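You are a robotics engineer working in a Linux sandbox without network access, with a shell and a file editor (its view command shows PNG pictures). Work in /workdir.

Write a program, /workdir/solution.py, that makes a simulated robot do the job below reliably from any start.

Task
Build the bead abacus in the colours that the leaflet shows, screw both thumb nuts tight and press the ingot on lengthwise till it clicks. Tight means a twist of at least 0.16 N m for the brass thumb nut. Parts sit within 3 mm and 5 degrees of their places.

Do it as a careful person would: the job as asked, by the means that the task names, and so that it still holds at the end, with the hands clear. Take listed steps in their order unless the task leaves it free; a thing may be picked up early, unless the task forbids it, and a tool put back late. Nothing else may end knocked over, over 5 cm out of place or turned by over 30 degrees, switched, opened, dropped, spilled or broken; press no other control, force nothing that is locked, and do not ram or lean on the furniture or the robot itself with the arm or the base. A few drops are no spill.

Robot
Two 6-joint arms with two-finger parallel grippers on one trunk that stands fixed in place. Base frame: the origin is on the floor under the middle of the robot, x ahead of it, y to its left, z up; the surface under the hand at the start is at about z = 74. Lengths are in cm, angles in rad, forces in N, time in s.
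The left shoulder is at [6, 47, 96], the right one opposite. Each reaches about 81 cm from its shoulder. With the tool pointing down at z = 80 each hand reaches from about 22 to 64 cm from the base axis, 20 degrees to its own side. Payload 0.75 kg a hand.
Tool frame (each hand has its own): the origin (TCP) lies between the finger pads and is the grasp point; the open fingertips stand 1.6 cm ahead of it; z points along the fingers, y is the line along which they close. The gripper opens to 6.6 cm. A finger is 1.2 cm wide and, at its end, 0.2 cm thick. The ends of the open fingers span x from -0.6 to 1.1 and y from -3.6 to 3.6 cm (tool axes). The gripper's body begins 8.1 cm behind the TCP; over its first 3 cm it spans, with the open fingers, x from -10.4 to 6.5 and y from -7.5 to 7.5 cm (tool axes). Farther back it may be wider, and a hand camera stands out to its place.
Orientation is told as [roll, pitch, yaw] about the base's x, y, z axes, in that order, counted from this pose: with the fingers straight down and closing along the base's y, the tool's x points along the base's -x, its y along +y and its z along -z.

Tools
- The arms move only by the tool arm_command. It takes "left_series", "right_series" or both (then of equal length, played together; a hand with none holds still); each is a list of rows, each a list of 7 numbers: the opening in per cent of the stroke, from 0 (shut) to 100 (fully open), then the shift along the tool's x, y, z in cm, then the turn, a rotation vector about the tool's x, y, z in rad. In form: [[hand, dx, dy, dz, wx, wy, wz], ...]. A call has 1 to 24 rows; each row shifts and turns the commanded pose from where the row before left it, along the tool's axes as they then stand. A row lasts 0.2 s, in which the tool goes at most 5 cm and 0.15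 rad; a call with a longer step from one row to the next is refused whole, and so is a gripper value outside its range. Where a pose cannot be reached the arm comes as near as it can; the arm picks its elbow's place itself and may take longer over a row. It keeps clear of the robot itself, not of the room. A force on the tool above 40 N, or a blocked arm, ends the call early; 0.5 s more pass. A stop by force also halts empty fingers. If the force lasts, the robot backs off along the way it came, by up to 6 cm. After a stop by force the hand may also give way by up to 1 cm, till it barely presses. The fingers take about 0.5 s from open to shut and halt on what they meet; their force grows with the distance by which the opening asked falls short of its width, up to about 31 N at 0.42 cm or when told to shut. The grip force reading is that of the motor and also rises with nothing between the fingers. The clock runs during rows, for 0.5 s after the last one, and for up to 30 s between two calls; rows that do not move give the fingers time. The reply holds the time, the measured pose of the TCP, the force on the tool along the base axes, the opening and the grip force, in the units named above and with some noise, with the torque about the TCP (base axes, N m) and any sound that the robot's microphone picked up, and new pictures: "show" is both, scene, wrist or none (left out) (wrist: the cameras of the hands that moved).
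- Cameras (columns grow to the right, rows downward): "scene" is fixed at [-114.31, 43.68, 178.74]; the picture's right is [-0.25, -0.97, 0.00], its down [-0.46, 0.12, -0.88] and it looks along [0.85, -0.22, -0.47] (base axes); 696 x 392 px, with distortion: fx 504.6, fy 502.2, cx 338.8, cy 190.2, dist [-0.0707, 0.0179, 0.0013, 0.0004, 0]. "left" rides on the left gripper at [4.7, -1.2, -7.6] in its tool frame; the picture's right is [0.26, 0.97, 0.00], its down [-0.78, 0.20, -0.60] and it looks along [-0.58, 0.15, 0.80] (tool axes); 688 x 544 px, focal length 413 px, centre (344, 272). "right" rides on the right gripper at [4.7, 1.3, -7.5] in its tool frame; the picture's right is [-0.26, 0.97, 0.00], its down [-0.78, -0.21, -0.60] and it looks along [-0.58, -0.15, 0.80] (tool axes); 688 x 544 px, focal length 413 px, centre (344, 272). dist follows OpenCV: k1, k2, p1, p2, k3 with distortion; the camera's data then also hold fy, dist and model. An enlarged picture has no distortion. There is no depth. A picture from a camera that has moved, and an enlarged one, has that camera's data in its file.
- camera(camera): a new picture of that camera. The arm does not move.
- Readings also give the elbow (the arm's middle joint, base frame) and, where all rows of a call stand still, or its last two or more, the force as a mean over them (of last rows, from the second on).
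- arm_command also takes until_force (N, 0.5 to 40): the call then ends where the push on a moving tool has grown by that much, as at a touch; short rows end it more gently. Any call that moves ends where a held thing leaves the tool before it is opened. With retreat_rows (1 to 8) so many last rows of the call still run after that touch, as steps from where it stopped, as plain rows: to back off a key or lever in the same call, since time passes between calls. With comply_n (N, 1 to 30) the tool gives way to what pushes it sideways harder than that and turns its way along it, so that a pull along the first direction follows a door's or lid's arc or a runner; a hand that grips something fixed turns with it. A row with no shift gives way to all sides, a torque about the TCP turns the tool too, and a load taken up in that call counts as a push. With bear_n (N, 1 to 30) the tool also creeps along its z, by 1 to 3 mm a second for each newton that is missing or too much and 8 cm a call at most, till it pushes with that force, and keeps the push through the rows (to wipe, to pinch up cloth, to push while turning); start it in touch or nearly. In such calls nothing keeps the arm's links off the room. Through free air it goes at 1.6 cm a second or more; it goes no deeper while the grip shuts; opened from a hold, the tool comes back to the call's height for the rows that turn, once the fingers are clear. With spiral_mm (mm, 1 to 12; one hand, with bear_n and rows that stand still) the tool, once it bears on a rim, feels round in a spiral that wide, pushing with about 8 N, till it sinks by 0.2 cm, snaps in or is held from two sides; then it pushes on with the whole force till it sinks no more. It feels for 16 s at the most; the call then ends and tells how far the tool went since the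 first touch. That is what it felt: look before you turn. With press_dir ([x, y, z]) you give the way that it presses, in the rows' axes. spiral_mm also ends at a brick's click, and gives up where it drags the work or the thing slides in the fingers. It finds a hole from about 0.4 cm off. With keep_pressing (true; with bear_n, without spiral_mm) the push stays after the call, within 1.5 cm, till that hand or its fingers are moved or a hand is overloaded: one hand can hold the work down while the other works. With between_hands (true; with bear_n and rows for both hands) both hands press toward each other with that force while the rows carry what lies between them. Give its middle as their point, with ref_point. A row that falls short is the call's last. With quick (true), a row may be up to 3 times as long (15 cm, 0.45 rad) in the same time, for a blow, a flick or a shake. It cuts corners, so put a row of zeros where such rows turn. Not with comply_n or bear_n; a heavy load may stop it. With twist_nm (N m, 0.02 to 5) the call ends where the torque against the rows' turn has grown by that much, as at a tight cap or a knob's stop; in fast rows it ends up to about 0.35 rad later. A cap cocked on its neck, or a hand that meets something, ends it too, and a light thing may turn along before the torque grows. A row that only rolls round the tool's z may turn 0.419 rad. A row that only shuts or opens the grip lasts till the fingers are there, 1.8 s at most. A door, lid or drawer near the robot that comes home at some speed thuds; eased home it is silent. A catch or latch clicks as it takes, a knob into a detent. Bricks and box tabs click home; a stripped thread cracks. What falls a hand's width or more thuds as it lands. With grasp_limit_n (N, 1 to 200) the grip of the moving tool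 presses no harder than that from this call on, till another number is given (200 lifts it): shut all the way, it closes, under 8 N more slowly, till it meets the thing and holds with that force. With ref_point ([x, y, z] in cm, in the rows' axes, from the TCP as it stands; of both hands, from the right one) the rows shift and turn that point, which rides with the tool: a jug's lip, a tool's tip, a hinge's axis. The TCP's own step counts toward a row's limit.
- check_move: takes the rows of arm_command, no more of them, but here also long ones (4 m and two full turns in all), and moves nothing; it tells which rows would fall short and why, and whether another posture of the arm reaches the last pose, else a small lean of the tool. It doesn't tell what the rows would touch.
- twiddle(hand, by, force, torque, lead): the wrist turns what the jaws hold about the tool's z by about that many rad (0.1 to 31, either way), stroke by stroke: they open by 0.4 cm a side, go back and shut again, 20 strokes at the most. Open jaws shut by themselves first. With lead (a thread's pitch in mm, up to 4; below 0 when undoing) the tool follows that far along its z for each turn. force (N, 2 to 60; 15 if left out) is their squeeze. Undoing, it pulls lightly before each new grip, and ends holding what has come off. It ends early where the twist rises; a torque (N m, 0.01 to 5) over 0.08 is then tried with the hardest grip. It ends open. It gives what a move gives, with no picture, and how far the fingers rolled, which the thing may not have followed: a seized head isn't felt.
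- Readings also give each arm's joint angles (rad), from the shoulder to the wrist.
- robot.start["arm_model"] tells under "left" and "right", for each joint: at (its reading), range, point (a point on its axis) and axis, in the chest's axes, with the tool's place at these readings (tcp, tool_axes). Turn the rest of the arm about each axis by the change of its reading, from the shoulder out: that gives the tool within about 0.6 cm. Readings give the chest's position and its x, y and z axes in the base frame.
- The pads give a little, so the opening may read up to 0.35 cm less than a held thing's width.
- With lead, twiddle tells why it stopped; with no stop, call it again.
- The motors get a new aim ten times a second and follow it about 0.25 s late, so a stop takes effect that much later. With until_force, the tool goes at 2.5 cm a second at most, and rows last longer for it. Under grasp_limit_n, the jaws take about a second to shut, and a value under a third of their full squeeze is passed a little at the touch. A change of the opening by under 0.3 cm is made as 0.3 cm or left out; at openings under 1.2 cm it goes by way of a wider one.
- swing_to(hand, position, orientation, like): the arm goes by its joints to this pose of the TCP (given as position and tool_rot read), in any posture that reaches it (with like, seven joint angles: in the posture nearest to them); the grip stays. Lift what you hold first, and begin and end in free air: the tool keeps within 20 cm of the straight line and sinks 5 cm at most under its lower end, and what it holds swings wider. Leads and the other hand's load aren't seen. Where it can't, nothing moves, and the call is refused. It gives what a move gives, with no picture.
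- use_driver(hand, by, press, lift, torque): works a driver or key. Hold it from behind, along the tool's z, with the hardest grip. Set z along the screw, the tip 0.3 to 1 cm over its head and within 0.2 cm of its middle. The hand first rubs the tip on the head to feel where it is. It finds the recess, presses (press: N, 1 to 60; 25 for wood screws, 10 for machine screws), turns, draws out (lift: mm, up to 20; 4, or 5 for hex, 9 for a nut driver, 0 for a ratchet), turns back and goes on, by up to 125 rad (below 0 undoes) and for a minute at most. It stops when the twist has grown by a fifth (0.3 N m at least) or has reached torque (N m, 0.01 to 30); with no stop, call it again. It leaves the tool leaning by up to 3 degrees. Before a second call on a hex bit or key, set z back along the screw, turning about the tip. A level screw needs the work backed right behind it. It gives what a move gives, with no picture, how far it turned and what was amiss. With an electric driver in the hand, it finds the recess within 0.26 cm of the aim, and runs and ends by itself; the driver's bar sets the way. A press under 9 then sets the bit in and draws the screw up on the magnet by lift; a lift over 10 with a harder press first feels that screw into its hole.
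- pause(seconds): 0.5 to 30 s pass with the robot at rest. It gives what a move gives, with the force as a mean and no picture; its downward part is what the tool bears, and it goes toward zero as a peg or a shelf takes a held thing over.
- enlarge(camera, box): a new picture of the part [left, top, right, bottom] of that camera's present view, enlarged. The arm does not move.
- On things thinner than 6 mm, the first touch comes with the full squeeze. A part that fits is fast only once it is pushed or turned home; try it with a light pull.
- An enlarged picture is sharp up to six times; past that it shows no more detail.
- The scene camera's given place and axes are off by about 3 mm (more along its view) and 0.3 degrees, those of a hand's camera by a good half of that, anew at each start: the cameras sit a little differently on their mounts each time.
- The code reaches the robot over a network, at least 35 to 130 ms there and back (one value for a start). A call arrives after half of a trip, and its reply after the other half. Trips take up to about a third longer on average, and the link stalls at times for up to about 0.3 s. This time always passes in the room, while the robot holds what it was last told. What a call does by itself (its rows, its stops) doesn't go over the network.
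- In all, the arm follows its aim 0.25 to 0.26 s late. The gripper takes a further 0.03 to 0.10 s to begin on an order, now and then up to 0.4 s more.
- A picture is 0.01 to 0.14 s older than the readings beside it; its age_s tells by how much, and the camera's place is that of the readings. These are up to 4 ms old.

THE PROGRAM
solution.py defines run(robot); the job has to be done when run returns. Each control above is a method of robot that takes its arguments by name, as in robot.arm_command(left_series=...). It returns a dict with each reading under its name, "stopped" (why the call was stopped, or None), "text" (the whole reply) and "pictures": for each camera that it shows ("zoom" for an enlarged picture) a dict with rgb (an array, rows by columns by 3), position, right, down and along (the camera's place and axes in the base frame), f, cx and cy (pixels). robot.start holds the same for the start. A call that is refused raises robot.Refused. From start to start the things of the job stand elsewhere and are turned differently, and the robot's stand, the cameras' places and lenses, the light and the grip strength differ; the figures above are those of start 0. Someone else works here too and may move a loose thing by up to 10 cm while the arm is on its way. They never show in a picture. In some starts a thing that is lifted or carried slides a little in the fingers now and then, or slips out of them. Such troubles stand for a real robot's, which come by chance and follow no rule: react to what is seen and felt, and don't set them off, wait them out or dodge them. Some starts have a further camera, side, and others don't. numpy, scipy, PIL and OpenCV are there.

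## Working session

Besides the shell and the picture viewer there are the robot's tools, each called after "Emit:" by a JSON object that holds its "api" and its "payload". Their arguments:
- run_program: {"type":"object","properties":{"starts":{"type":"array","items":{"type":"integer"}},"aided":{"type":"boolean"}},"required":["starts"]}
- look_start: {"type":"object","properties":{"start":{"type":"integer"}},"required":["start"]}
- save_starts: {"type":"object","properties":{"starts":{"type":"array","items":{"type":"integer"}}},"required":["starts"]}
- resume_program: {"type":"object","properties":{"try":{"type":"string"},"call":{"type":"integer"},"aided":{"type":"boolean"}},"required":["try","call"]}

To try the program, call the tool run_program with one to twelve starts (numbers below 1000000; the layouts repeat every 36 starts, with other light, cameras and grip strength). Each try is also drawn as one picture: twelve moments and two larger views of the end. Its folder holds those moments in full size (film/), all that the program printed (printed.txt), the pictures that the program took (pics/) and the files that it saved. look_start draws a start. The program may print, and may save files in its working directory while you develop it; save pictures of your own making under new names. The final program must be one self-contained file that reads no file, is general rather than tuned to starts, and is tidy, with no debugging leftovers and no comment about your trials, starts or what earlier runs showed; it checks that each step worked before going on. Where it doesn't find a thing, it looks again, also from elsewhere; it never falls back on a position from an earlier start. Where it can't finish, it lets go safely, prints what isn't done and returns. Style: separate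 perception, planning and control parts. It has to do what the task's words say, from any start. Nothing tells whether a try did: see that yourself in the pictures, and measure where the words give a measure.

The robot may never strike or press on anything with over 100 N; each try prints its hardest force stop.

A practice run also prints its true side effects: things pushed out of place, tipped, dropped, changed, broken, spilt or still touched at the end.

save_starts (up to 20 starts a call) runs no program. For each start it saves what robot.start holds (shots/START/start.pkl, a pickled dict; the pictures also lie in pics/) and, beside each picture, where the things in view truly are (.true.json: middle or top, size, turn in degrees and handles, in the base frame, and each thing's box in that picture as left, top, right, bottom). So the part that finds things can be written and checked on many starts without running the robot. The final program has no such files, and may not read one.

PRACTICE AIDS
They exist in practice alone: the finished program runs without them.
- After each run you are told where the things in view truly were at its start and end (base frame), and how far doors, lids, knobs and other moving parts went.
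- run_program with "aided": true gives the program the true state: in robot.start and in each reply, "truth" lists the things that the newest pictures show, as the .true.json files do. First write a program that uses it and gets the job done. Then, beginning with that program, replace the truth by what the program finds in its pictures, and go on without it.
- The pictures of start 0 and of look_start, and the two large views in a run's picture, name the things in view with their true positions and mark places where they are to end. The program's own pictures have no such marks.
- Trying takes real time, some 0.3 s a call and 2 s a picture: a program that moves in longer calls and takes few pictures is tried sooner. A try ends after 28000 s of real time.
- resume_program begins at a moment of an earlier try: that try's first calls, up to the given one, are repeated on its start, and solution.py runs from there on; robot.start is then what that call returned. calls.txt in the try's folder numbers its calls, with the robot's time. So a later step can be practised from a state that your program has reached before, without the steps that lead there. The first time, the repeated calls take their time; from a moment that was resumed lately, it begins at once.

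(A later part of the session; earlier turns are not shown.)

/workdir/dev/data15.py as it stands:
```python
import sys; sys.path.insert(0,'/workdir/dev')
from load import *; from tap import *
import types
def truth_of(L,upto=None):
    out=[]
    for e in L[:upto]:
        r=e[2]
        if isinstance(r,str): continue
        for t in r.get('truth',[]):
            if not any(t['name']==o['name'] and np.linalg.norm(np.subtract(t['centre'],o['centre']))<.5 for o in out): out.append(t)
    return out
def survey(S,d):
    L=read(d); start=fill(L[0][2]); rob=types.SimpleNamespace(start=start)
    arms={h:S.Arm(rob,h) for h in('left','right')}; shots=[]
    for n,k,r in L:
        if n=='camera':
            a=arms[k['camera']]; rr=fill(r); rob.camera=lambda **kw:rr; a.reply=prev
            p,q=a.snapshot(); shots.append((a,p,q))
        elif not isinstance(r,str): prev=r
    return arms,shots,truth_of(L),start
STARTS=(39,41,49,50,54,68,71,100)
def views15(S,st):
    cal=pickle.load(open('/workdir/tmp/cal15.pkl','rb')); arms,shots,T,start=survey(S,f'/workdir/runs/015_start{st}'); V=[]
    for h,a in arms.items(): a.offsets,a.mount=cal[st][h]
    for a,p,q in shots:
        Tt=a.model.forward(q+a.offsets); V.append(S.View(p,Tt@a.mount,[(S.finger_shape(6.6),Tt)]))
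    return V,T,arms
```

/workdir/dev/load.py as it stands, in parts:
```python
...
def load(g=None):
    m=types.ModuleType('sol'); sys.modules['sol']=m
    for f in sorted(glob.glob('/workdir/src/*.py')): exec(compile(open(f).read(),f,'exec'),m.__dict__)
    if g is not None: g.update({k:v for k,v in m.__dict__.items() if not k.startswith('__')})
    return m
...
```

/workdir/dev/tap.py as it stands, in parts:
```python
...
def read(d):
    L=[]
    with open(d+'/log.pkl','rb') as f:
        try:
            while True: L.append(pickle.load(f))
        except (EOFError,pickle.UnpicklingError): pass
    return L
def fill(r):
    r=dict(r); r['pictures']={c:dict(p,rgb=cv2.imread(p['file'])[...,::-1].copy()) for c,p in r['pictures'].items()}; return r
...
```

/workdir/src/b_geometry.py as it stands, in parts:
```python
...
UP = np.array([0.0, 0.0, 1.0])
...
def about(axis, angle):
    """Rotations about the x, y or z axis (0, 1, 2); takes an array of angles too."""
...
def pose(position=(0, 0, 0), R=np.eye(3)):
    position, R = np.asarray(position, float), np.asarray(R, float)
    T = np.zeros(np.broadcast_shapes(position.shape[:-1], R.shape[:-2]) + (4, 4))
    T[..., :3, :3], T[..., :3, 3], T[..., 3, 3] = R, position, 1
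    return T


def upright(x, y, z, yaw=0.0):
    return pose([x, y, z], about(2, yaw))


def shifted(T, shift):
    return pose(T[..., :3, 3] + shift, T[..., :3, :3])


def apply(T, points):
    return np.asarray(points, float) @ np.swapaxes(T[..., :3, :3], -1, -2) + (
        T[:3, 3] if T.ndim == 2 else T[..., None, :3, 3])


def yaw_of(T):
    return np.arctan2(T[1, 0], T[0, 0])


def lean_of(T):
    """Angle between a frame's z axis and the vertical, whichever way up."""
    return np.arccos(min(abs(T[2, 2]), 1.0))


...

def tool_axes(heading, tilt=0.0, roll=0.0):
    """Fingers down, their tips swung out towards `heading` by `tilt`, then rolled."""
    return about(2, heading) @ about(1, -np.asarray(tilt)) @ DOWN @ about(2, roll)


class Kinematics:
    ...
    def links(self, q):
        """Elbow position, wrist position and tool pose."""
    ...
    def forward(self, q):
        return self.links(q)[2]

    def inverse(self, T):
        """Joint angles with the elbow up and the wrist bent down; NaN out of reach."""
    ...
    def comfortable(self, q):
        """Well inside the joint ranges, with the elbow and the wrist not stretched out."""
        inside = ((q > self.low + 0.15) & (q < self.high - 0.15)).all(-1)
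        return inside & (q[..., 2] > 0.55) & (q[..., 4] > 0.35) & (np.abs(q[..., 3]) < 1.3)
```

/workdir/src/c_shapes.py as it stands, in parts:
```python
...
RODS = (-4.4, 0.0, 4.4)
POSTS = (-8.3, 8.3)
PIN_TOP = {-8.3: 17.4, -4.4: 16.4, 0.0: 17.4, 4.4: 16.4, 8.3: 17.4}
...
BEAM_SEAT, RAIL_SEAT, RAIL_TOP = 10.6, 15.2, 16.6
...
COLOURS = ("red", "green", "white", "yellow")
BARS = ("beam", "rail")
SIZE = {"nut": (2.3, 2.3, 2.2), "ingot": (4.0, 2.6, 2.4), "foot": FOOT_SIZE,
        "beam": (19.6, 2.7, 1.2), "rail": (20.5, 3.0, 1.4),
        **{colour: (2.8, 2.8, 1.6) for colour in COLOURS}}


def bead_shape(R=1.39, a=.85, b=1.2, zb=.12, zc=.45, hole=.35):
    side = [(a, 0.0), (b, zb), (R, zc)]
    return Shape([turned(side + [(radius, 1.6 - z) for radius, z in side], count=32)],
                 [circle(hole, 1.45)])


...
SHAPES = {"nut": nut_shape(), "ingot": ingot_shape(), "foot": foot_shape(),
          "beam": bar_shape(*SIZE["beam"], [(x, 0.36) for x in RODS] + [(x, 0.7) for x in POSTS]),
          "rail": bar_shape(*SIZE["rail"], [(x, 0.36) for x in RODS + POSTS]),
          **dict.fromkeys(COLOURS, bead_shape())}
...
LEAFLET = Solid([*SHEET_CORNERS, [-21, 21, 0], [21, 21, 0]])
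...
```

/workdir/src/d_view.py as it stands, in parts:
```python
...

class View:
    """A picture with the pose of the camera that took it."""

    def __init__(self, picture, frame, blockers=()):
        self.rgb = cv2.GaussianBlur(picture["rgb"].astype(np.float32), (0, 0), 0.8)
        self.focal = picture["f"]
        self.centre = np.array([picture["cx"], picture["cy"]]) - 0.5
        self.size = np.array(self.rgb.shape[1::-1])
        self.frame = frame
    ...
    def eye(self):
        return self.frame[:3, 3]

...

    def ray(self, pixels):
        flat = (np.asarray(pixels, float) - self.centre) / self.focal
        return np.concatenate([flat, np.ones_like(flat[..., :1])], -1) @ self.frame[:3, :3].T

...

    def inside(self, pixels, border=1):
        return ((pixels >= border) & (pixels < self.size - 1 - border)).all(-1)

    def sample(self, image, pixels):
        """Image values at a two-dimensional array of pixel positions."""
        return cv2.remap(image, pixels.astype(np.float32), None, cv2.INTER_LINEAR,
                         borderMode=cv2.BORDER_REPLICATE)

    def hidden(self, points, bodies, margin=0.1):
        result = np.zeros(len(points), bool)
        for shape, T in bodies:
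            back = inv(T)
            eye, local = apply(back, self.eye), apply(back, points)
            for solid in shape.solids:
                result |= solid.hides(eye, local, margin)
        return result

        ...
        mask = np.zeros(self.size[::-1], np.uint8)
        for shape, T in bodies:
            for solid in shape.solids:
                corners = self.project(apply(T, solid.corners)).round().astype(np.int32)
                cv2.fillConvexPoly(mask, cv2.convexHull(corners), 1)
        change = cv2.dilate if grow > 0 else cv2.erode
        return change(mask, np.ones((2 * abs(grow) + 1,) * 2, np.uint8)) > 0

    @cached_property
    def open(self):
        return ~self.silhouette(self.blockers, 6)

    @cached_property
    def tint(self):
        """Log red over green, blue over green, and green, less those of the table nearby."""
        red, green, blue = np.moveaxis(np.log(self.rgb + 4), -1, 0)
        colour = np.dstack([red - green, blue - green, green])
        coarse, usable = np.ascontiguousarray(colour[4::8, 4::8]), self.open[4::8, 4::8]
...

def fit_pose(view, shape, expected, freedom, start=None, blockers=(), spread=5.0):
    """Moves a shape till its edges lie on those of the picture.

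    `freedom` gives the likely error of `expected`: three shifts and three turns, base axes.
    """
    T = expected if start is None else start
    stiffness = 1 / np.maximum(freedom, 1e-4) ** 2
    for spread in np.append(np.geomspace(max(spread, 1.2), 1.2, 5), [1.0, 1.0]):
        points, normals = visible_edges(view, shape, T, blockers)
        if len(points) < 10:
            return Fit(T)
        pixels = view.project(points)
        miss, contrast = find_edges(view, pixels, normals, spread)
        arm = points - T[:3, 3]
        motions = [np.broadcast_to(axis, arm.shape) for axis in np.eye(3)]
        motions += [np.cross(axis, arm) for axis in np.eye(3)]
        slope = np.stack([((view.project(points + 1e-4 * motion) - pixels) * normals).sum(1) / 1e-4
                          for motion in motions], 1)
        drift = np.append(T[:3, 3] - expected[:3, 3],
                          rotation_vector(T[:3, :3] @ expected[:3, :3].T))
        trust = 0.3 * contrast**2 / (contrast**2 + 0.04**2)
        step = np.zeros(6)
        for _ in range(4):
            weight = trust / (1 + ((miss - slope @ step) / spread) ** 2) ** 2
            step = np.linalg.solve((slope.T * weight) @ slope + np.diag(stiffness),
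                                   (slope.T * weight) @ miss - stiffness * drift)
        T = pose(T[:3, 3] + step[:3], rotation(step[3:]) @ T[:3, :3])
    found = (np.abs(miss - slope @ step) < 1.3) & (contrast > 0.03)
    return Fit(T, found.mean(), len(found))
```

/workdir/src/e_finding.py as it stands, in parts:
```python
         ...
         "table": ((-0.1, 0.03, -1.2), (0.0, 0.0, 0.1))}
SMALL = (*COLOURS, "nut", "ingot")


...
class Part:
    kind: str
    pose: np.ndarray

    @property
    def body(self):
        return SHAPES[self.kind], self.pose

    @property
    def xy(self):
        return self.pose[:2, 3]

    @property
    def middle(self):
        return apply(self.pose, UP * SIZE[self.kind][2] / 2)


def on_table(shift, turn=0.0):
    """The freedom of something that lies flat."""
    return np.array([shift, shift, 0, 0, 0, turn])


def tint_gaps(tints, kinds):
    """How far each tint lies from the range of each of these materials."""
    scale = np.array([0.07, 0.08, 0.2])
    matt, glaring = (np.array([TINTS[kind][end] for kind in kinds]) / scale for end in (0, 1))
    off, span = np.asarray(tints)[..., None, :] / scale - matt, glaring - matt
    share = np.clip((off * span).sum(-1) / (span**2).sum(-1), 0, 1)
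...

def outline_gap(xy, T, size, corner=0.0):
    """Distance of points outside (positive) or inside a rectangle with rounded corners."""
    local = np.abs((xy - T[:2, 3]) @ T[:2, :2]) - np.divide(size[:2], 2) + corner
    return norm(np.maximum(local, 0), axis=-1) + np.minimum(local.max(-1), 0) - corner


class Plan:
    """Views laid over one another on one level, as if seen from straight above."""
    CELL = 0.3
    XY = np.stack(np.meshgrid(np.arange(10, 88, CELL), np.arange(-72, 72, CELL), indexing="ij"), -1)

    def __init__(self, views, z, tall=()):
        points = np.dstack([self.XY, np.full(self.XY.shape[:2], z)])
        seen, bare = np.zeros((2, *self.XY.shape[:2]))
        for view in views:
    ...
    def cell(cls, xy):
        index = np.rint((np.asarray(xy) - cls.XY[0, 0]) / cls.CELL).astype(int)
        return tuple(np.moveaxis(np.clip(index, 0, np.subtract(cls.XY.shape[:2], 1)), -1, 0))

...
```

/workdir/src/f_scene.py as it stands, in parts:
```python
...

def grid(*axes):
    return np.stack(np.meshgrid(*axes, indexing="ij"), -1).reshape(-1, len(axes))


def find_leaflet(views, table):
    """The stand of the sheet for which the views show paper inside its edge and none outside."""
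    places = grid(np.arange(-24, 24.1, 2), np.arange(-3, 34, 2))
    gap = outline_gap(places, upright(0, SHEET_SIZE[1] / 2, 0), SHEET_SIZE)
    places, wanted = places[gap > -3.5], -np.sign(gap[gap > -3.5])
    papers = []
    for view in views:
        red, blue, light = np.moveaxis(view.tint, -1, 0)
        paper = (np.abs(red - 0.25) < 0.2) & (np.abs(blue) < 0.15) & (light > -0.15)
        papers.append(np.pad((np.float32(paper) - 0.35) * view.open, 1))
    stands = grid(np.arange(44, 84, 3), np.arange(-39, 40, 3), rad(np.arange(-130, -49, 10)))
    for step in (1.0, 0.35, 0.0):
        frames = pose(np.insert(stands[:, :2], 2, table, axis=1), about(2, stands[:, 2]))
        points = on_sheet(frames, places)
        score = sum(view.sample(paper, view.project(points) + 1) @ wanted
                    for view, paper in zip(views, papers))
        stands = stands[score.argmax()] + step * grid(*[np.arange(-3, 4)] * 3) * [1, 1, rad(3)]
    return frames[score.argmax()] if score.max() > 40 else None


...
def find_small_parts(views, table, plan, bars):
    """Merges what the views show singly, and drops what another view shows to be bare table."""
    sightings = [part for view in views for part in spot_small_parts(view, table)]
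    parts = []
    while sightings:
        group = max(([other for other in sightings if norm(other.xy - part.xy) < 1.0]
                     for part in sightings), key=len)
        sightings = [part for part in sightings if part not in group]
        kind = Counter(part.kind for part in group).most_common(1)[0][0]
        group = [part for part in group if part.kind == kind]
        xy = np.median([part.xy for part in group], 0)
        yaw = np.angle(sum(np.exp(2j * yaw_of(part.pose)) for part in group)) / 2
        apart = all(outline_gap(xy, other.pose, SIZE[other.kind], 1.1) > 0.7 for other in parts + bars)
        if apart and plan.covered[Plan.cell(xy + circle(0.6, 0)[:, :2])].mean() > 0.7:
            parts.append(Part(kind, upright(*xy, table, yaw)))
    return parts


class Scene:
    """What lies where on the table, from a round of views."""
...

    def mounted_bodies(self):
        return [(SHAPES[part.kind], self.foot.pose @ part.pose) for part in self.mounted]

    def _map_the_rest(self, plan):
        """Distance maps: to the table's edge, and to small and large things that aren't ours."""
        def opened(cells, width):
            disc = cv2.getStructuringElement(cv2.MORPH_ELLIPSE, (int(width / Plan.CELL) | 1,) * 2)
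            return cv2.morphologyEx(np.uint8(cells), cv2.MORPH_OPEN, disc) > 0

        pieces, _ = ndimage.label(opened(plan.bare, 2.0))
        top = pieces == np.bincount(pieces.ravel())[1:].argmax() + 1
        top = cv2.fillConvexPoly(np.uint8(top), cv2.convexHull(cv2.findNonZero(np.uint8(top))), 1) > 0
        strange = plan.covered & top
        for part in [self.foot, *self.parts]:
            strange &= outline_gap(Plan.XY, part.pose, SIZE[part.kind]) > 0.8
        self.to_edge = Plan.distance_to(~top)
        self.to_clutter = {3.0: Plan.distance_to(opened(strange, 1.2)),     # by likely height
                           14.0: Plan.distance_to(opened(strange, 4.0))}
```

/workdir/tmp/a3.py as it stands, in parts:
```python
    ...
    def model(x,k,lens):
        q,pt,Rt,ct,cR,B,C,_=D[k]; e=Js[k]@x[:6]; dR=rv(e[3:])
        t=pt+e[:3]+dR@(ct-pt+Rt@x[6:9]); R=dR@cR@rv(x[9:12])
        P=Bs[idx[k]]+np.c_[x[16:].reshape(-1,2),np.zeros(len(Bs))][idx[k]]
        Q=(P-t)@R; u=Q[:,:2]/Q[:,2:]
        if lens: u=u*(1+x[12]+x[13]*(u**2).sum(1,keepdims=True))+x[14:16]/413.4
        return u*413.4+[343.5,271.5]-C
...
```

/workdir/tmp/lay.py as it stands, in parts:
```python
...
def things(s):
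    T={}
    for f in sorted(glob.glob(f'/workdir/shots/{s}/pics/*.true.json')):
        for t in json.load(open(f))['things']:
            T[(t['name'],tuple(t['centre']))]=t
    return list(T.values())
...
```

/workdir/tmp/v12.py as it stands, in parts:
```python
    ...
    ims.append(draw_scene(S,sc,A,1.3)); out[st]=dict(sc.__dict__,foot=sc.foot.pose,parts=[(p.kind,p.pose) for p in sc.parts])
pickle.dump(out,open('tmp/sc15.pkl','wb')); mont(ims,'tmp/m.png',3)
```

View /workdir/tmp/m.png

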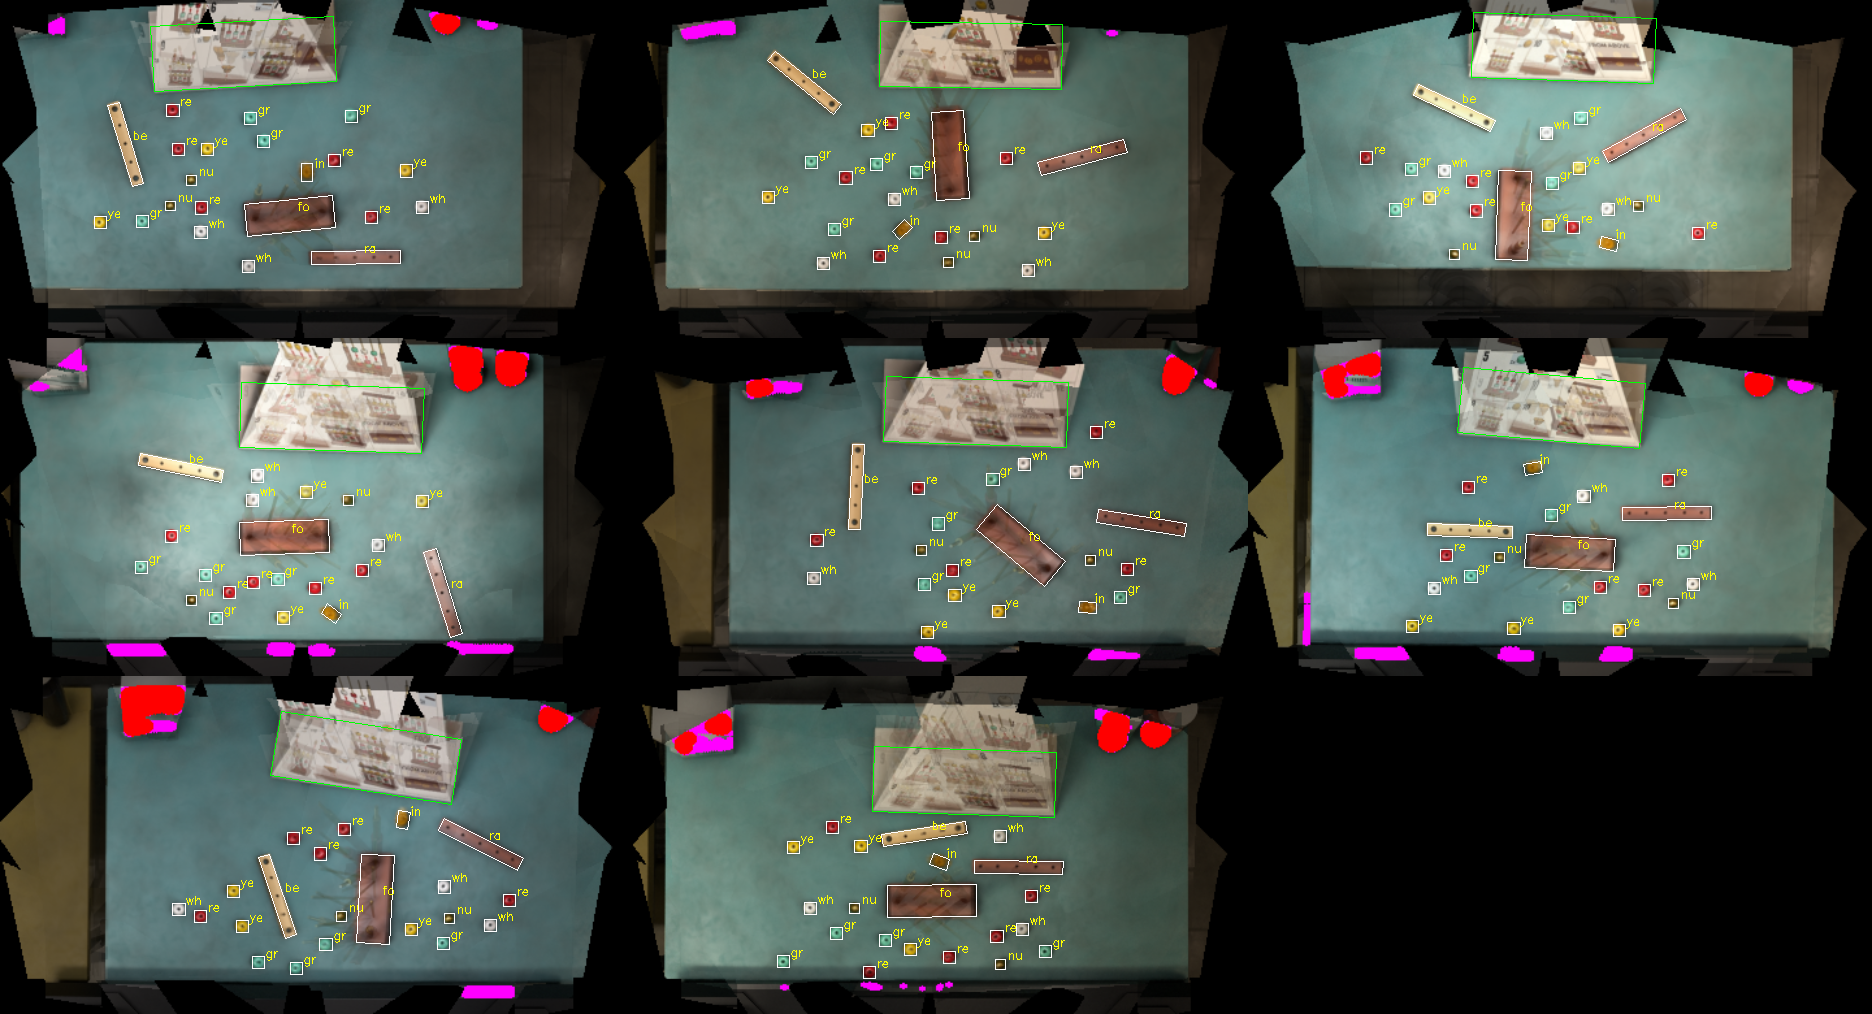

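```bash
cd /workdir
python - <<'E'
p='src/d_view.py'; s=open(p).read()
a=s.index('class View:'); b=s.index('    @property\n    def eye')
s=s[:a]+'''class Camera:
    """The lens that took a picture, set in a given pose."""

    def __init__(self, picture, frame, blockers=()):
        self.focal = picture["f"]
        self.centre = np.array([picture["cx"], picture["cy"]]) - 0.5
        self.size = np.array(picture["rgb"].shape[1::-1])
        self.frame = frame
        self.blockers = list(blockers)      # (shape, pose) of what stands in the way

'''+s[b:]
a=s.index('    def ray('); b=s.index('    def inside(')
s=s[:a]+s[b:]
a=s.index('    def sample('); b=s.index('    def hidden(')
sample=s[a:b]; s=s[:a]+s[b:]
s=s.replace('''    @cached_property
    def open(self):''','''
class View(Camera):
    """A picture with the pose of the camera that took it."""

    def __init__(self, picture, frame, blockers=()):
        super().__init__(picture, frame, blockers)
        self.rgb = cv2.GaussianBlur(picture["rgb"].astype(np.float32), (0, 0), 0.8)

'''+sample+'''    @cached_property
    def open(self):''')
s=s.replace('''def fit_pose(view, shape, expected, freedom, start=None, blockers=(), spread=5.0):''','''def fit_pose(view, shape, expected, freedom, start=None, blockers=(), spread=5.0, axes=np.eye(3)):''')
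s=s.replace("three shifts and three turns, base axes.","three shifts and three turns, along `axes`.")
s=s.replace("    stiffness = 1 / np.maximum(freedom, 1e-4) ** 2\n","    axes = np.kron(np.eye(2), axes)\n    stiffness = axes / np.maximum(freedom, 1e-4) ** 2 @ axes.T\n")
s=s.replace("+ np.diag(stiffness),","+ stiffness,").replace("- stiffness * drift)","- stiffness @ drift)")
open(p,'w').write(s)
p='src/c_shapes.py'; s=open(p).read()
s=s.replace('''BARS = ("beam", "rail")
''','''BARS = ("beam", "rail")
ROUND = (*COLOURS, "nut")
SMALL = (*ROUND, "ingot")
''')
s=s.replace('''def bead_shape(''','''def corner_of(kind):
    return 1.1 if kind in SMALL else 0.0


def bead_shape(''')
open(p,'w').write(s)
p='src/e_finding.py'; s=open(p).read()
s=s.replace('SMALL = (*COLOURS, "nut", "ingot")\n','')
s=s.replace('''        return apply(self.pose, UP * SIZE[self.kind][2] / 2)
''','''        return apply(self.pose, UP * SIZE[self.kind][2] / 2)

    @property
    def outline(self):
        """Points close together on its footprint."""
        length, width, _ = SIZE[self.kind]
        local = grid(np.linspace(-length / 2, length / 2, int(length) + 1),
                     np.linspace(-width / 2, width / 2, int(width) + 1), [0.0])
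        return apply(self.pose, local)[:, :2]

    def gap(self, xy):
        return outline_gap(xy, self.pose, SIZE[self.kind], corner_of(self.kind))
''')
a=s.index('def outline_gap'); b=s.index('class Plan:')
og=s[a:b]; s=s[:a]+s[b:]
open(p,'w').write(s)
p='src/f_scene.py'; s=open(p).read()
a=s.index('def grid('); b=s.index('def find_leaflet'); gr=s[a:b]; s=s[:a]+s[b:]
s=s.replace("all(outline_gap(xy, other.pose, SIZE[other.kind], 1.1) > 0.7 for other in parts + bars)","all(other.gap(xy) > 0.7 for other in parts + bars)")
s=s.replace("outline_gap(Plan.XY, part.pose, SIZE[part.kind]) > 0.8","part.gap(Plan.XY) > 1.0")
s=s.replace('''    def mounted_bodies(self):
        return [(SHAPES[part.kind], self.foot.pose @ part.pose) for part in self.mounted]
''','''    def mounted_bodies(self, but=()):
        return [(SHAPES[part.kind], self.foot.pose @ part.pose)
                for part in self.mounted if part not in but]
''')
open(p,'w').write(s)
p='src/b_geometry.py'; s=open(p).read()
s=s.replace('def tool_axes(',gr+og+'def tool_axes(')
open(p,'w').write(s)
E
cat > src/g_planning.py <<'E'
# ---------------------------------------------------------------- planning: room to move


def hand_balls(sign, opening):
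    """Balls (x, y, z, radius) that enclose a hand with a little to spare, in its tool frame."""
    balls = [(x, y, -9.3, 2.2) for x in (-1.9, 1.9) for y in np.linspace(-6.1, 6.1, 6)]
    balls += [(5.3, -1.3 * sign, -8.4, 2.2), (4.0, 0, -11.5, 2.6)]
    balls += [(x, 0, -12.6, 3.5) for x in (-9, -6, -3)] + [(0, 0, z, 4.2) for z in (-13.5, -17, -20)]
    for z in (1.3, 0.6, -0.3, -1.4, -2.8, -4.4, -6.2):
        half_width, half_thick = 0.7 + 0.28 * (1.6 - z), 0.12 + 0.17 * (1.6 - z)
        balls += [(i * (half_width - half_thick), j * (opening / 2 + half_thick), z, half_thick + 0.15)
                  for i in (-1, 0, 1) for j in (-1, 1)]
    return np.array(balls)


def part_balls(kind, held):
    """The same for a part with the pose `held` in the tool frame."""
    length, width, height = SIZE[kind]
    radius = min(width / 2, 1.5)
    centres = grid(*(np.linspace(radius - size / 2, size / 2 - radius, int(size / 2))
                     for size in (length, width)), [height / 2])
    if kind == "foot":
        centres = np.vstack([centres, grid(RODS + POSTS, [0], [5, 8, 11, 14, 16.5])])
    return np.insert(apply(held, centres), 3, radius, axis=1)


class Room:
    """What an arm has to keep clear of: upright prisms, the leaflet and strange things."""
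    OWN_BODY = [(upright(0, 0, 0), (34.6, 130, 83.5), 0.0),
                (upright(6, 47, 0), (17, 17, 100), 8.5), (upright(6, -47, 0), (17, 17, 100), 8.5)]

    def __init__(self, scene, without=None, foot=None):
        self.scene = scene
        parts = [part for part in scene.parts if part is not without]
        self.prisms = list(self.OWN_BODY)
        if without is not scene.foot:
            foot = scene.foot.pose if foot is None else foot
            parts += [Part("foot", foot)] + [Part(p.kind, foot @ p.pose) for p in scene.mounted]
            pins = [(x, 0.3, top) for x, top in PIN_TOP.items()]
            pins += [(x, *step) for x in POSTS for step in ((1.05, BEAM_SEAT), (0.62, RAIL_SEAT))]
            self.prisms += [(foot @ upright(x, 0, 0), (2 * radius, 2 * radius, top), radius)
                            for x, radius, top in pins]
        self.prisms += [(part.pose, SIZE[part.kind], corner_of(part.kind)) for part in parts]

    def clearance(self, model, q, balls, over_table=False):
        """The least gap, up to 3 cm, that the hand and forearm leave at each row of angles."""
        elbow, wrist, tool = model.links(q)
        forearm = wrist[:, None] + np.linspace(0.15, 0.75, 4)[:, None] * (elbow - wrist)[:, None]
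        points = np.concatenate([apply(tool, balls[:, :3]), forearm], 1)
        radii = np.append(balls[:, 3], [4.0] * 4)
        gap = (apply(inv(self.scene.leaflet), points) @ LEAFLET.planes[:, :3].T
               + LEAFLET.planes[:, 3]).max(-1) - 0.7
        height = points[..., 2] - self.scene.table
        cells = Plan.cell(points[..., :2])
        for top, distance in self.scene.to_clutter.items():
            gap = np.minimum(gap, np.hypot(distance[cells], np.maximum(height - top, 0)))
        if over_table:
            gap = np.minimum(gap, height)
        for T, size, corner in self.prisms:
            above = points[..., 2] - T[2, 3] - size[2]
            near = above < radii + 3
            aside = outline_gap(points[near][:, :2], T, size, corner)
            gap[near] = np.minimum(gap[near], np.hypot(np.maximum(aside, 0), np.maximum(above[near], 0)))
        return np.minimum((gap - radii).min(1), 3.0)

    def strain(self, model, tools, balls, want=1.2):
        """A cost for each series of tool poses: endless if one is out of reach or collides."""
        q = model.inverse(tools)
        cost = np.full(tools.shape[:-3], np.inf)
        usable = model.comfortable(q).all(-1)
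        if usable.any():
            q = q[usable]
            gap = self.clearance(model, q.reshape(-1, 6), balls).reshape(q.shape[:2]).min(1)
            awkward = ((q[..., 3] / 0.8) ** 2 + (q[..., 5] / 2.6) ** 4
                       + 10 * np.maximum(0.95 - q[..., 2], 0) ** 2
                       + 5 * np.maximum(0.7 - q[..., 4], 0) ** 2).max(1)
            cost[usable] = np.where(gap > 0, awkward + 4 * np.maximum(1 - gap / want, 0) ** 2, np.inf)
        return cost

    def route(self, model, start, goal, balls):
        """The shortest clear way by a few via points, as joint angles; None if there is none."""
        def drawn_back(q, heights, pulls):
            T = model.forward(q)
            inward = np.append((model.shoulder - T[:3, 3])[:2], 0)
            shifts = [UP * (z - T[2, 3]) + inward / norm(inward) * pull
                      for z, pull in product(heights, pulls) if z > T[2, 3] + 1]
            found = model.inverse(shifted(T, np.reshape(shifts, (-1, 3))))
            return [[via] for via in found if model.comfortable(via) and abs(via[5] - q[5]) < 1]

        def length(way):
            return sum(np.abs((b - a) * [50, 50, 35, 25, 25, 15]).max() + 4 for a, b in zip(way, way[1:]))

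        def is_clear(a, b):
            key = a.tobytes() + b.tobytes()
            if key not in known:
                q = np.linspace(a, b, int(length([a, b]) / 1.5))
                places = model.forward(q)[:, :3, 3]
                allowed = [gap - 0.3 + 0.15 * norm(places - end, axis=1) for gap, end in ends]
                need = np.minimum(np.minimum(*allowed), 2.0)
                known[key] = (self.clearance(model, q, balls, True) >= need).all()
            return known[key]

        both = np.array([start, goal])
        ends = list(zip(self.clearance(model, both, balls, True), model.forward(both)[:, :3, 3]))
        heights, known = self.scene.table + np.array([8, 14, 21, 25, 30]), {}
        first, last = ([[]] + drawn_back(q, heights, (0, 5, 12)) for q in both)
        middle = [[]] + drawn_back((start + goal) / 2, heights[2:], (0, 10, 20))
        ways = [[start, *a, *b, *c, goal] for a, b, c in product(first, middle, last)]
        for way in sorted(ways, key=length):
            if all(is_clear(a, b) for a, b in zip(way, way[1:])):
                return way[1:]
        return None


# ---------------------------------------------------------------- planning: grasps and moves

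TURNS = rad(np.arange(0, 360, 15))
LOOK_BACK = 6.0                 # how far the hand stands back from a part to look at it
FINGER_ROOM = 1.4               # how much wider than a part the fingers open round it


def grip_width(kind):
    return 0.56 if kind == "foot" else SIZE[kind][1] - 0.1


def holds(kind, for_fitting):
    """The ways to hold a part, as its poses in the tool frame, with a cost for each."""
    height, tips = {"nut": (0.9, 0.4), "ingot": (1.5, 0.5), "foot": (15.6, 14.5)}.get(kind, (0.9, 0.25))
    tilts, liked = (-35, -25, -15, 0, 10, 20, 30, 40, 50), 10
    if for_fitting:
        tilts, liked = {"nut": ((0,), 0), "ingot": ((0, 10), 0), "beam": ((0,), 0),
                        "rail": ((0, 10), 0)}.get(kind, ((-15, 0, 10, 20, 30), 15))
    offsets = (-7, -3.5, 0, 3.5, 7) if kind in BARS and not for_fitting else (0,)
    tilt, offset, heading = grid(rad(tilts), offsets, TURNS[:12] if kind == "foot" else [0]).T
    R = tool_axes(heading, tilt)
    along = (tips + 1.6 * np.cos(tilt) + 0.6 * np.abs(np.sin(tilt)) - height) / np.cos(tilt)
    tools = pose(np.outer(offset, [1, 0, 0]) + UP * height - along[:, None] * R[:, :, 2], R)
    return inv(tools), ((tilt - rad(liked)) / 0.5) ** 2 + (offset / 4) ** 2


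def tool_poses(kind, T, held):
    """The tool's poses with a part at T: by hold, and by the turns that leave the part alike."""
    turns = TURNS if kind in ROUND else np.array([0, np.pi])
    return T @ pose(R=about(2, turns)) @ inv(held)[:, None]


def backed_off(tool, distance):
    return shifted(tool, -distance * tool[..., :3, 2])


def tip_of(slot):
    """The height in the foot of the first pin that a part meets on the way to this place."""
    return PIN_TOP[slot.pose[0, 3]]


def release_height(slot):
    """The height in the foot at which a part's underside is when it is left to itself."""
    seat = slot.pose[2, 3]
    return {"beam": seat + 0.15, "rail": seat + 0.15, "ingot": seat,
            "nut": tip_of(slot) - 0.2}.get(slot.kind, tip_of(slot) - 1.4)


def cheapest(tools, cost):
    """For each hold the best turn: its tool pose and its cost."""
    best = cost.argmin(1)
    return tools[np.arange(len(best)), best], cost.min(1)


@dataclass
class Task:
    """Pick a part with this tool pose, then fit it in `slot` or set it down at `goal`."""
    cost: float
    arm: object
    part: Part
    tool: np.ndarray
    slot: Part = None
    goal: np.ndarray = None


class Planner:
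    def __init__(self, arms, scene):
        self.arms, self.scene = arms, scene

    def picks(self, arm, part, held, room):
        tools = tool_poses(part.kind, part.pose, held)
        way = [backed_off(tools, d) for d in (0, 1.5, 3.5, LOOK_BACK)] + [shifted(tools, 4 * UP)]
        balls = hand_balls(arm.sign, grip_width(part.kind) + FINGER_ROOM)
        return cheapest(tools, room.strain(arm.model, np.stack(way, -3), balls))

    def fittings(self, arm, slot, held, foot):
        """Tool poses with the part's underside level with the pin's tip, and their costs."""
        tools = tool_poses(slot.kind, foot @ upright(slot.pose[0, 3], 0, tip_of(slot)), held)
        way = [shifted(tools, UP * dz) for dz in (1.3, release_height(slot) - tip_of(slot))]
        balls = hand_balls(arm.sign, grip_width(slot.kind) + 0.7)
        room = Room(self.scene, foot=foot)
        return cheapest(tools, room.strain(arm.model, np.stack(way, -3), balls, want=0.7))

    def set_downs(self, arm, part, goal, held):
        return self.picks(arm, Part(part.kind, goal), held, Room(self.scene, without=part))

    def plan_fitting(self, slots, parts, busy=None):
        """The easiest way to put one of the parts straight into one of the slots."""
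        tasks = []
        for arm, kind in product(self.arms, {slot.kind for slot in slots}):
            held, cost = holds(kind, for_fitting=True)
            ends = [(slot, self.fittings(arm, slot, held, self.scene.foot.pose)[1])
                    for slot in slots if slot.kind == kind]
            for part in (part for part in parts if part.kind == kind):
                tools, start = self.picks(arm, part, held, Room(self.scene, without=part))
                for slot, end in ends:
                    total = cost + start + end + 2.0 * (arm is not busy)
                    tasks.append(Task(total.min(), arm, part, tools[total.argmin()], slot=slot))
        return min((task for task in tasks if task.cost < np.inf), key=lambda t: t.cost, default=None)

    def plan_carry(self, part, goals, is_useful=lambda goal: True):
        """A way to carry a part to one of the first goals that are any use."""
        held, cost = holds(part.kind, for_fitting=False)
        room = Room(self.scene, without=None if part is self.scene.foot else part)
        starts = {arm: self.picks(arm, part, held, room) for arm in self.arms}
        tasks = []
        for goal in goals:
            for arm, (tools, start) in starts.items():
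                usable = np.flatnonzero(start < np.inf)
                if len(usable) and norm(goal[:2, 3] - arm.model.shoulder[:2]) < 74:
                    total = (cost + start)[usable] + self.set_downs(arm, part, goal, held[usable])[1]
                    if total.min() < np.inf and is_useful(goal):
                        tasks.append(Task(total.min(), arm, part, tools[usable[total.argmin()]], goal=goal))
            if len(tasks) >= 8:
                break
        return min(tasks, key=lambda task: task.cost, default=None)

    def fitters(self, slot, foot):
        """The arms that can fill a slot with the foot at this pose, each with its cost per hold."""
        held, cost = holds(slot.kind, for_fitting=True)
        costs = {arm: cost + self.fittings(arm, slot, held, foot)[1] for arm in self.arms}
        return {arm: cost for arm, cost in costs.items() if cost.min() < np.inf}

    def spots(self, part, arms, foot, away_from=()):
        """Free poses on the table within easy reach of one of the arms, nearest first."""
        scene = self.scene
        yaws = [0.0] if part.kind in ROUND else TURNS[:12:2]
        x, y, yaw = grid(np.arange(24, 56, 2.0), np.arange(-50, 51, 2.0), yaws).T
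        poses = pose(np.stack([x, y, np.full_like(x, scene.table)], 1), about(2, yaw))
        points = apply(poses, np.insert(Part(part.kind, np.eye(4)).outline, 2, 0, axis=1))[..., :2]
        reach = np.min([norm(poses[:, :2, 3] - arm.model.shoulder[:2], axis=1) for arm in arms], 0)
        gaps = [other.gap(points) - 2.0 for other in scene.parts if other is not part]
        gaps += [other.gap(points) - 5.0 for other in away_from]
        if part is not scene.foot:
            gaps += [Part("foot", T).gap(points) - 4.0 for T in (foot, scene.foot.pose)]
        gaps += [distance[Plan.cell(points)] - 3.0 for distance in (scene.to_edge, *scene.to_clutter.values())]
        gaps += [-apply(inv(scene.leaflet), np.insert(points, 2, 0, axis=-1))[..., 1] - 5.0]
        free = (np.min(gaps, (0, 2)) > 0) & (reach > 27) & (reach < 57)
        cost = norm(poses[:, :2, 3] - part.xy, axis=1) + 0.8 * np.abs(reach - 42)
        return poses[free][cost[free].argsort()][:300]

    def plan_nearer(self, part, slots, foot):
        """A carry after which the part can go straight into one of the slots."""
        ends = {}
        for slot in slots:
            for arm, cost in self.fitters(slot, foot).items():
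                ends[arm] = np.minimum(cost, ends.get(arm, np.inf))
        if not ends:
            return None
        held, room = holds(part.kind, for_fitting=True)[0], Room(self.scene, part, foot)

        def is_useful(goal):
            return any((self.picks(arm, Part(part.kind, goal), held, room)[1] + cost).min() < 7
                       for arm, cost in ends.items())

        return self.plan_carry(part, self.spots(part, ends, foot), is_useful)

    def serves(self, foot, slots):
        """Whether the arms can fill the slots there: an empty foot has to suit them both."""
        slots = {(slot.kind if slot.kind not in COLOURS else "", slot.pose[0, 3]): slot for slot in slots}
        return all(len(self.fitters(slot, foot)) > (not self.scene.mounted and slot.kind != "nut")
                   for slot in slots.values())

    def in_the_way(self, site):
        """The parts that lie on a site, and those that the foot would box in there."""
        under, boxed_in = [], []
        for part in self.scene.parts:
            gap = Part("foot", site).gap(part.outline).min()
            held, room = holds(part.kind, for_fitting=False)[0], Room(self.scene, part, site)
            if gap < 1.5:
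                under.append(part)
            elif gap < 12 and all(self.picks(arm, part, held, room)[1].min() > 4 for arm in self.arms):
                boxed_in.append(part)
        return under, boxed_in

    def choose_site(self, slots):
        """A pose for the foot between the arms, where little has to be cleared away."""
        def cost(site):
            foot = Part("foot", site)
            crowd = sum(np.clip(1.3 - foot.gap(part.outline).min() / 5, 0, 1) for part in self.scene.parts)
            return crowd + ((site[0, 3] - 29) / 3) ** 2 + (site[1, 3] / 2.5) ** 2

        sites = [upright(x, y, self.scene.table, yaw)
                 for x, y, yaw in grid(np.arange(27, 39), [-2, 0, 2], rad([80, 90, 100]))]
        sites = [site for site in sites
                 if self.scene.to_edge[Plan.cell(Part("foot", site).outline)].min() > 2.0]
        return next((site for site in sorted(sites, key=cost) if self.serves(site, slots)), None)

    def plan_siting(self, site, slots):
        """The next carry on the way to having the foot at the site."""
        foot = self.scene.foot
        under, boxed_in = self.in_the_way(site)
        for part in under + boxed_in:
            task = self.plan_nearer(part, [slot for slot in slots if slot.kind == part.kind], site)
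            if task:
                return task
        task = None if under else self.plan_carry(foot, [site])
        elsewhere = (spot for spot in self.spots(foot, self.arms, site, under)
                     if norm(spot[:2, 3] - foot.xy) > 4)
        return task or self.plan_carry(foot, elsewhere)

    def plan_supply(self, slots, busy):
        """Fit a part if one lies right; else bring one to where it does."""
        task = self.plan_fitting(slots, self.scene.parts, busy)
        for part in self.scene.parts:
            wanted = [slot for slot in slots if slot.kind == part.kind]
            task = task or self.plan_nearer(part, wanted, self.scene.foot.pose)
        return task
E
cat > tmp/plan1.py <<'E'
import sys,time; sys.path.insert(0,'/workdir/dev')
from data15 import *; S=load(globals())
def steps_for(rows):
    beads=[[Part(c,upright(x,0,z)) for c,x in zip(r,RODS)] for r,z in zip(rows,(2.4,4.0,5.6,7.2,11.8))]
    return beads[:4]+[[Part('beam',upright(0,0,BEAM_SEAT))],beads[4],[Part('rail',upright(0,0,RAIL_SEAT))],[Part('nut',upright(x,0,RAIL_TOP)) for x in POSTS],[Part('ingot',upright(0,0,RAIL_TOP))]]
C=dict(r='red',g='green',w='white',y='yellow'); rows=[[C[c] for c in r] for r in 'rgr wrw gwg rgr yyy'.split()]
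SC=pickle.load(open('tmp/sc15.pkl','rb'))
for st in (STARTS if len(sys.argv)<2 else map(int,sys.argv[1:])):
    start=fill(read(f'runs/015_start{st}')[0][2]); arms=[Arm(types.SimpleNamespace(start=start),h) for h in('left','right')]
    sc=Scene.__new__(Scene); sc.__dict__.update(SC[st]); sc.foot=Part('foot',sc.foot); sc.parts=[Part(*p) for p in sc.parts]
    P=Planner(arms,sc); steps=steps_for(rows); site=None; busy=None; log=[]; t0=time.time()
    for n in range(60):
        rest=[s for step in steps for s in step if s not in sc.mounted]
        if not rest: break
        todo=[s for s in next(step for step in steps if rest[0] in step) if s in rest]; t1=time.time()
        if not P.serves(sc.foot.pose,rest):
            site=P.choose_site(rest) if site is None else site; t=P.plan_siting(site,rest)
        else: t=P.plan_supply(todo,busy)
        if t is None: log.append('STUCK %s'%[s.kind for s in todo]); break
        busy=t.arm; tilt=np.degrees(lean_of(t.tool))
        if t.slot: sc.parts.remove(t.part); sc.mounted.append(t.slot); log.append('%s%s/%.0f/%.1f'%(t.arm.side[0].upper(),t.part.kind[:2],tilt,t.cost))
        else: log.append('[%s %s %s>%s %.0f/%.1f %.0fs]'%(t.arm.side[0].upper(),t.part.kind[:3],t.part.xy.round(),t.goal[:2,3],tilt,t.cost,time.time()-t1)); t.part.pose=t.goal
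    print(st,'%.0fs'%(time.time()-t0),' '.join(log).replace('. ',' ').replace('.]',']'))
E
python tmp/plan1.py
```

```text
39 8s [R rai [ 29 -10]>[ 38 -20] 0/0.1 2s] [L foo [38  5]>[28  0] 10/1.2 2s] Lre/10/0.0 Lre/10/0.0 Lgr/20/0.0 Lre/10/0.3 Lwh/0/0.3 Lwh/10/0.6 Lgr/20/0.0 Lgr/0/0.4 Rwh/10/2.3 Rre/20/0.0 Rre/10/0.1 Rgr/30/0.4 Lbe/0/2.0 Lye/10/0.0 Lye/0/0.5 Rye/10/2.0 Rra/0/0.0 Lnu/0/2.0 [L nut [40 33]>[38  0] 0/0.2 1s] Rnu/0/2.2 [L ing [48  1]>[44  6] 30/1.8 0s] Lin/0/0.3
41 12s [L red [29 13]>[36 16] 0/0.1 2s] [R nut [27 -3]>[ 36 -16] 0/0.1 1s] [R nut [33 -9]>[ 40 -20] 0/0.1 1s] [R red [33 -1]>[ 42 -14] 10/0.0 2s] [R foo [52 -3]>[28  0] 30/2.4 2s] Rre/10/0.0 Rre/10/0.0 Rgr/30/0.4 Rwh/0/0.4 Rwh/30/0.5 Lre/10/2.0 Lgr/10/0.0 Lgr/10/0.1 Lwh/0/0.5 Lre/10/0.2 Lgr/0/0.3 Lre/30/0.8 STUCK ['beam']
49 9s [L yel [36  3]>[42 24] 0/0.1 1s] [R red [35 -3]>[42 -6] 10/0.0 1s] [R ing [ 32 -11]>[ 34 -18] 0/0.1 1s] [L foo [38 11]>[31  0] 10/1.3 2s] Lgr/20/0.0 Lre/10/0.1 Lre/10/0.1 Lwh/10/0.1 Lre/10/0.2 Rwh/10/2.2 Lgr/10/2.1 Lgr/10/0.5 [L whi [57  3]>[48 12] 40/3.3 1s] Lwh/10/0.0 Lre/30/0.7 Rre/10/2.6 STUCK ['green']
50 15s [R yel [23  7]>[ 26 -16] 0/0.4 2s] [R ing [24 -5]>[ 34 -18] 15/0.8 1s] [L gre [32  8]>[42 26] 0/0.1 2s] [R red [30 -1]>[ 44 -10] 10/0.0 2s] [L foo [42  6]>[28  0] 10/1.2 2s] Lgr/10/0.2 Lre/0/0.3 Lre/10/0.4 Lwh/10/0.0 Lwh/20/0.0 Lre/30/1.5 Lgr/0/0.3 Lgr/10/0.7 Rwh/10/2.1 Rre/10/0.0 Rre/10/0.2 Lgr/0/2.5 Lbe/0/0.1 Lye/30/0.5 Rye/10/2.0 Rye/10/0.5 Rra/0/0.3 Lnu/0/2.3 [R nut [50 -8]>[ 46 -10] 10/0.0 1s] Rnu/0/0.0 Rin/0/0.3
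54 12s [L gre [31  3]>[36 16] 0/0.1 2s] [R red [34 -4]>[40 -4] 10/0.0 1s] [R yel [29 -4]>[ 30 -16] 0/0.1 2s] [L yel [20  2]>[30 16] 10/0.8 2s] [R foo [ 40 -20]>[29  0] 10/1.3 2s] Rgr/10/0.0 Rre/20/0.0 Rre/10/0.0 Rwh/10/0.0 Rwh/10/0.0 Rre/0/0.5 Rgr/20/0.0 Rgr/10/1.2 Lwh/0/2.4 Lre/20/0.0 Lgr/10/0.2 Lre/10/0.3 Lbe/0/0.0 Lye/20/0.8 Rye/20/2.8 Rye/20/1.1 Rra/0/0.1 Rnu/0/0.1 Lnu/0/2.0 Rin/0/3.4
68 11s [R gre [26 -2]>[ 36 -20] 0/0.2 2s] [R red [30 -9]>[ 42 -24] 0/0.7 2s] [R foo [38 -2]>[30  0] 10/1.2 2s] Rre/10/0.0 Rgr/20/0.1 Rre/10/0.2 Rwh/20/0.0 Rre/0/0.3 Rwh/0/0.5 Rgr/10/0.3 Rgr/0/0.3 Lwh/0/2.5 Lre/10/0.0 Lre/0/0.3 Lgr/0/0.3 Lbe/0/0.0 Lye/10/1.5 Rye/10/2.7 Lye/0/5.6 Rra/0/2.0 Rnu/0/0.2 Lnu/0/2.0 STUCK ['ingot']
71 11s [L bea [37  8]>[44 18] 0/0.2 2s] [L gre [26 -3]>[42  8] 10/0.1 1s] [L nut [32 -7]>[40 -4] 20/0.1 1s] [R foo [ 36 -15]>[31  0] 10/1.3 2s] Rre/20/0.0 Rre/20/0.0 Rgr/10/0.6 Rwh/0/0.3 Rre/0/0.5 Rwh/10/1.0 Rgr/0/0.7 Lgr/10/2.2 Lwh/0/0.4 Lre/20/0.0 Lre/0/0.4 Lgr/10/0.5 Lbe/0/0.0 Lye/10/0.2 Lye/10/0.3 Rye/10/2.5 Rra/0/0.0 Rnu/0/0.1 [R nut [ 32 -32]>[42  4] 20/1.9 0s] Lnu/0/2.0 Rin/10/2.4
100 5s Lre/10/2.0 Lgr/10/0.4 Lre/10/0.5 Lwh/0/0.4 Lre/20/1.0 Rwh/10/2.0 Rwh/10/0.4 Rgr/10/0.8 Lgr/0/2.4 Lgr/10/1.4 Lre/30/1.8 Rre/20/2.8 [L bea [51  3]>[42 26] 20/1.9 0s] Lbe/0/0.3 Lye/10/0.0 Lye/10/0.1 Lye/10/0.5 Rra/10/2.3 Rnu/0/1.4 Lnu/0/3.2 STUCK ['ingot']
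```

```bash
cd /workdir && cat >> tmp/plan1.py <<'E'
    if len(sys.argv)>1:
        for p in sc.parts:
            if p.kind in [s.kind for s in todo]:
                held,c=holds(p.kind,False); print(p.kind,p.xy,np.degrees(yaw_of(p.pose)).round(),'leaflet',sc.leaflet[:2,3])
                for a in arms:
                    tools=tool_poses(p.kind,p.pose,held); q=a.model.inverse(tools)
                    print(a.side,norm(p.xy-a.model.shoulder[:2]).round(1),'ik',np.isfinite(q).all(-1).sum(),'comf',a.model.comfortable(q).sum(),'comf+4',a.model.comfortable(a.model.inverse(shifted(tools,4*UP))).sum(),P.picks(a,p,held,Room(sc,without=p))[1].min())
                    ok=a.model.comfortable(q)
                    if ok.any(): print(Room(sc,without=p).clearance(a.model,q[ok],hand_balls(a.sign,4))[:20],q[ok][:3])
E
python tmp/plan1.py 41 49 68 100 | cut -c1-200
```

```text
41 12s [L red [29 13]>[36 16] 0/0.1 2s] [R nut [27 -3]>[ 36 -16] 0/0.1 1s] [R nut [33 -9]>[ 40 -20] 0/0.1 1s] [R red [33 -1]>[ 42 -14] 10/0.0 2s] [R foo [52 -3]>[28  0] 30/2.4 2s] Rre/10/0.0 Rre/10/0.
beam [68.85 30.29] 51.0 leaflet [67.65 -8.  ]
left 65.0 ik 8 comf 0 comf+4 0 inf
right 99.6 ik 0 comf 0 comf+4 0 inf
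49 9s [L yel [36  3]>[42 24] 0/0.1 1s] [R red [35 -3]>[42 -6] 10/0.0 1s] [R ing [ 32 -11]>[ 34 -18] 0/0.1 1s] [L foo [38 11]>[31  0] 10/1.3 2s] Lgr/20/0.0 Lre/10/0.1 Lre/10/0.1 Lwh/10/0.1 Lre/10/0.2 R
green [60.71 -4.89] -0.0 leaflet [69.3  -0.65]
left 75.4 ik 3 comf 0 comf+4 0 inf
right 69.0 ik 24 comf 2 comf+4 8 inf
[1.68 1.29] [[ 0.69  1.06  1.   -0.27  0.4   0.38]
 [ 0.62  1.06  1.    0.27  0.4  -0.37]]
68 11s [R gre [26 -2]>[ 36 -20] 0/0.2 2s] [R red [30 -9]>[ 42 -24] 0/0.7 2s] [R foo [38 -2]>[30  0] 10/1.2 2s] Rre/10/0.0 Rgr/20/0.1 Rre/10/0.2 Rwh/20/0.0 Rre/0/0.3 Rwh/0/0.5 Rgr/10/0.3 Rgr/0/0.3 Lwh/
ingot [57.83  6.23] -82.0 leaflet [64.35  2.65]
left 65.9 ik 5 comf 0 comf+4 3 inf
right 74.3 ik 0 comf 0 comf+4 0 inf
100 5s Lre/10/2.0 Lgr/10/0.4 Lre/10/0.5 Lwh/0/0.4 Lre/20/1.0 Rwh/10/2.0 Rwh/10/0.4 Rgr/10/0.8 Lgr/0/2.4 Lgr/10/1.4 Lre/30/1.8 Rre/20/2.8 [L bea [51  3]>[42 26] 20/1.9 0s] Lbe/0/0.3 Lye/10/0.0 Lye/10/0
ingot [45.03 -0.93] 70.0 leaflet [56.   -6.35]
left 61.8 ik 8 comf 0 comf+4 6 inf
right 60.4 ik 10 comf 6 comf+4 7 inf
[-2.2  -2.2  -1.97 -1.68 -2.2  -2.2 ] [[0.78 0.84 1.42 0.68 0.4  2.13]
 [0.81 0.88 1.25 0.3  0.62 2.52]
 [0.83 0.97 1.03 0.13 0.9  2.68]]
```

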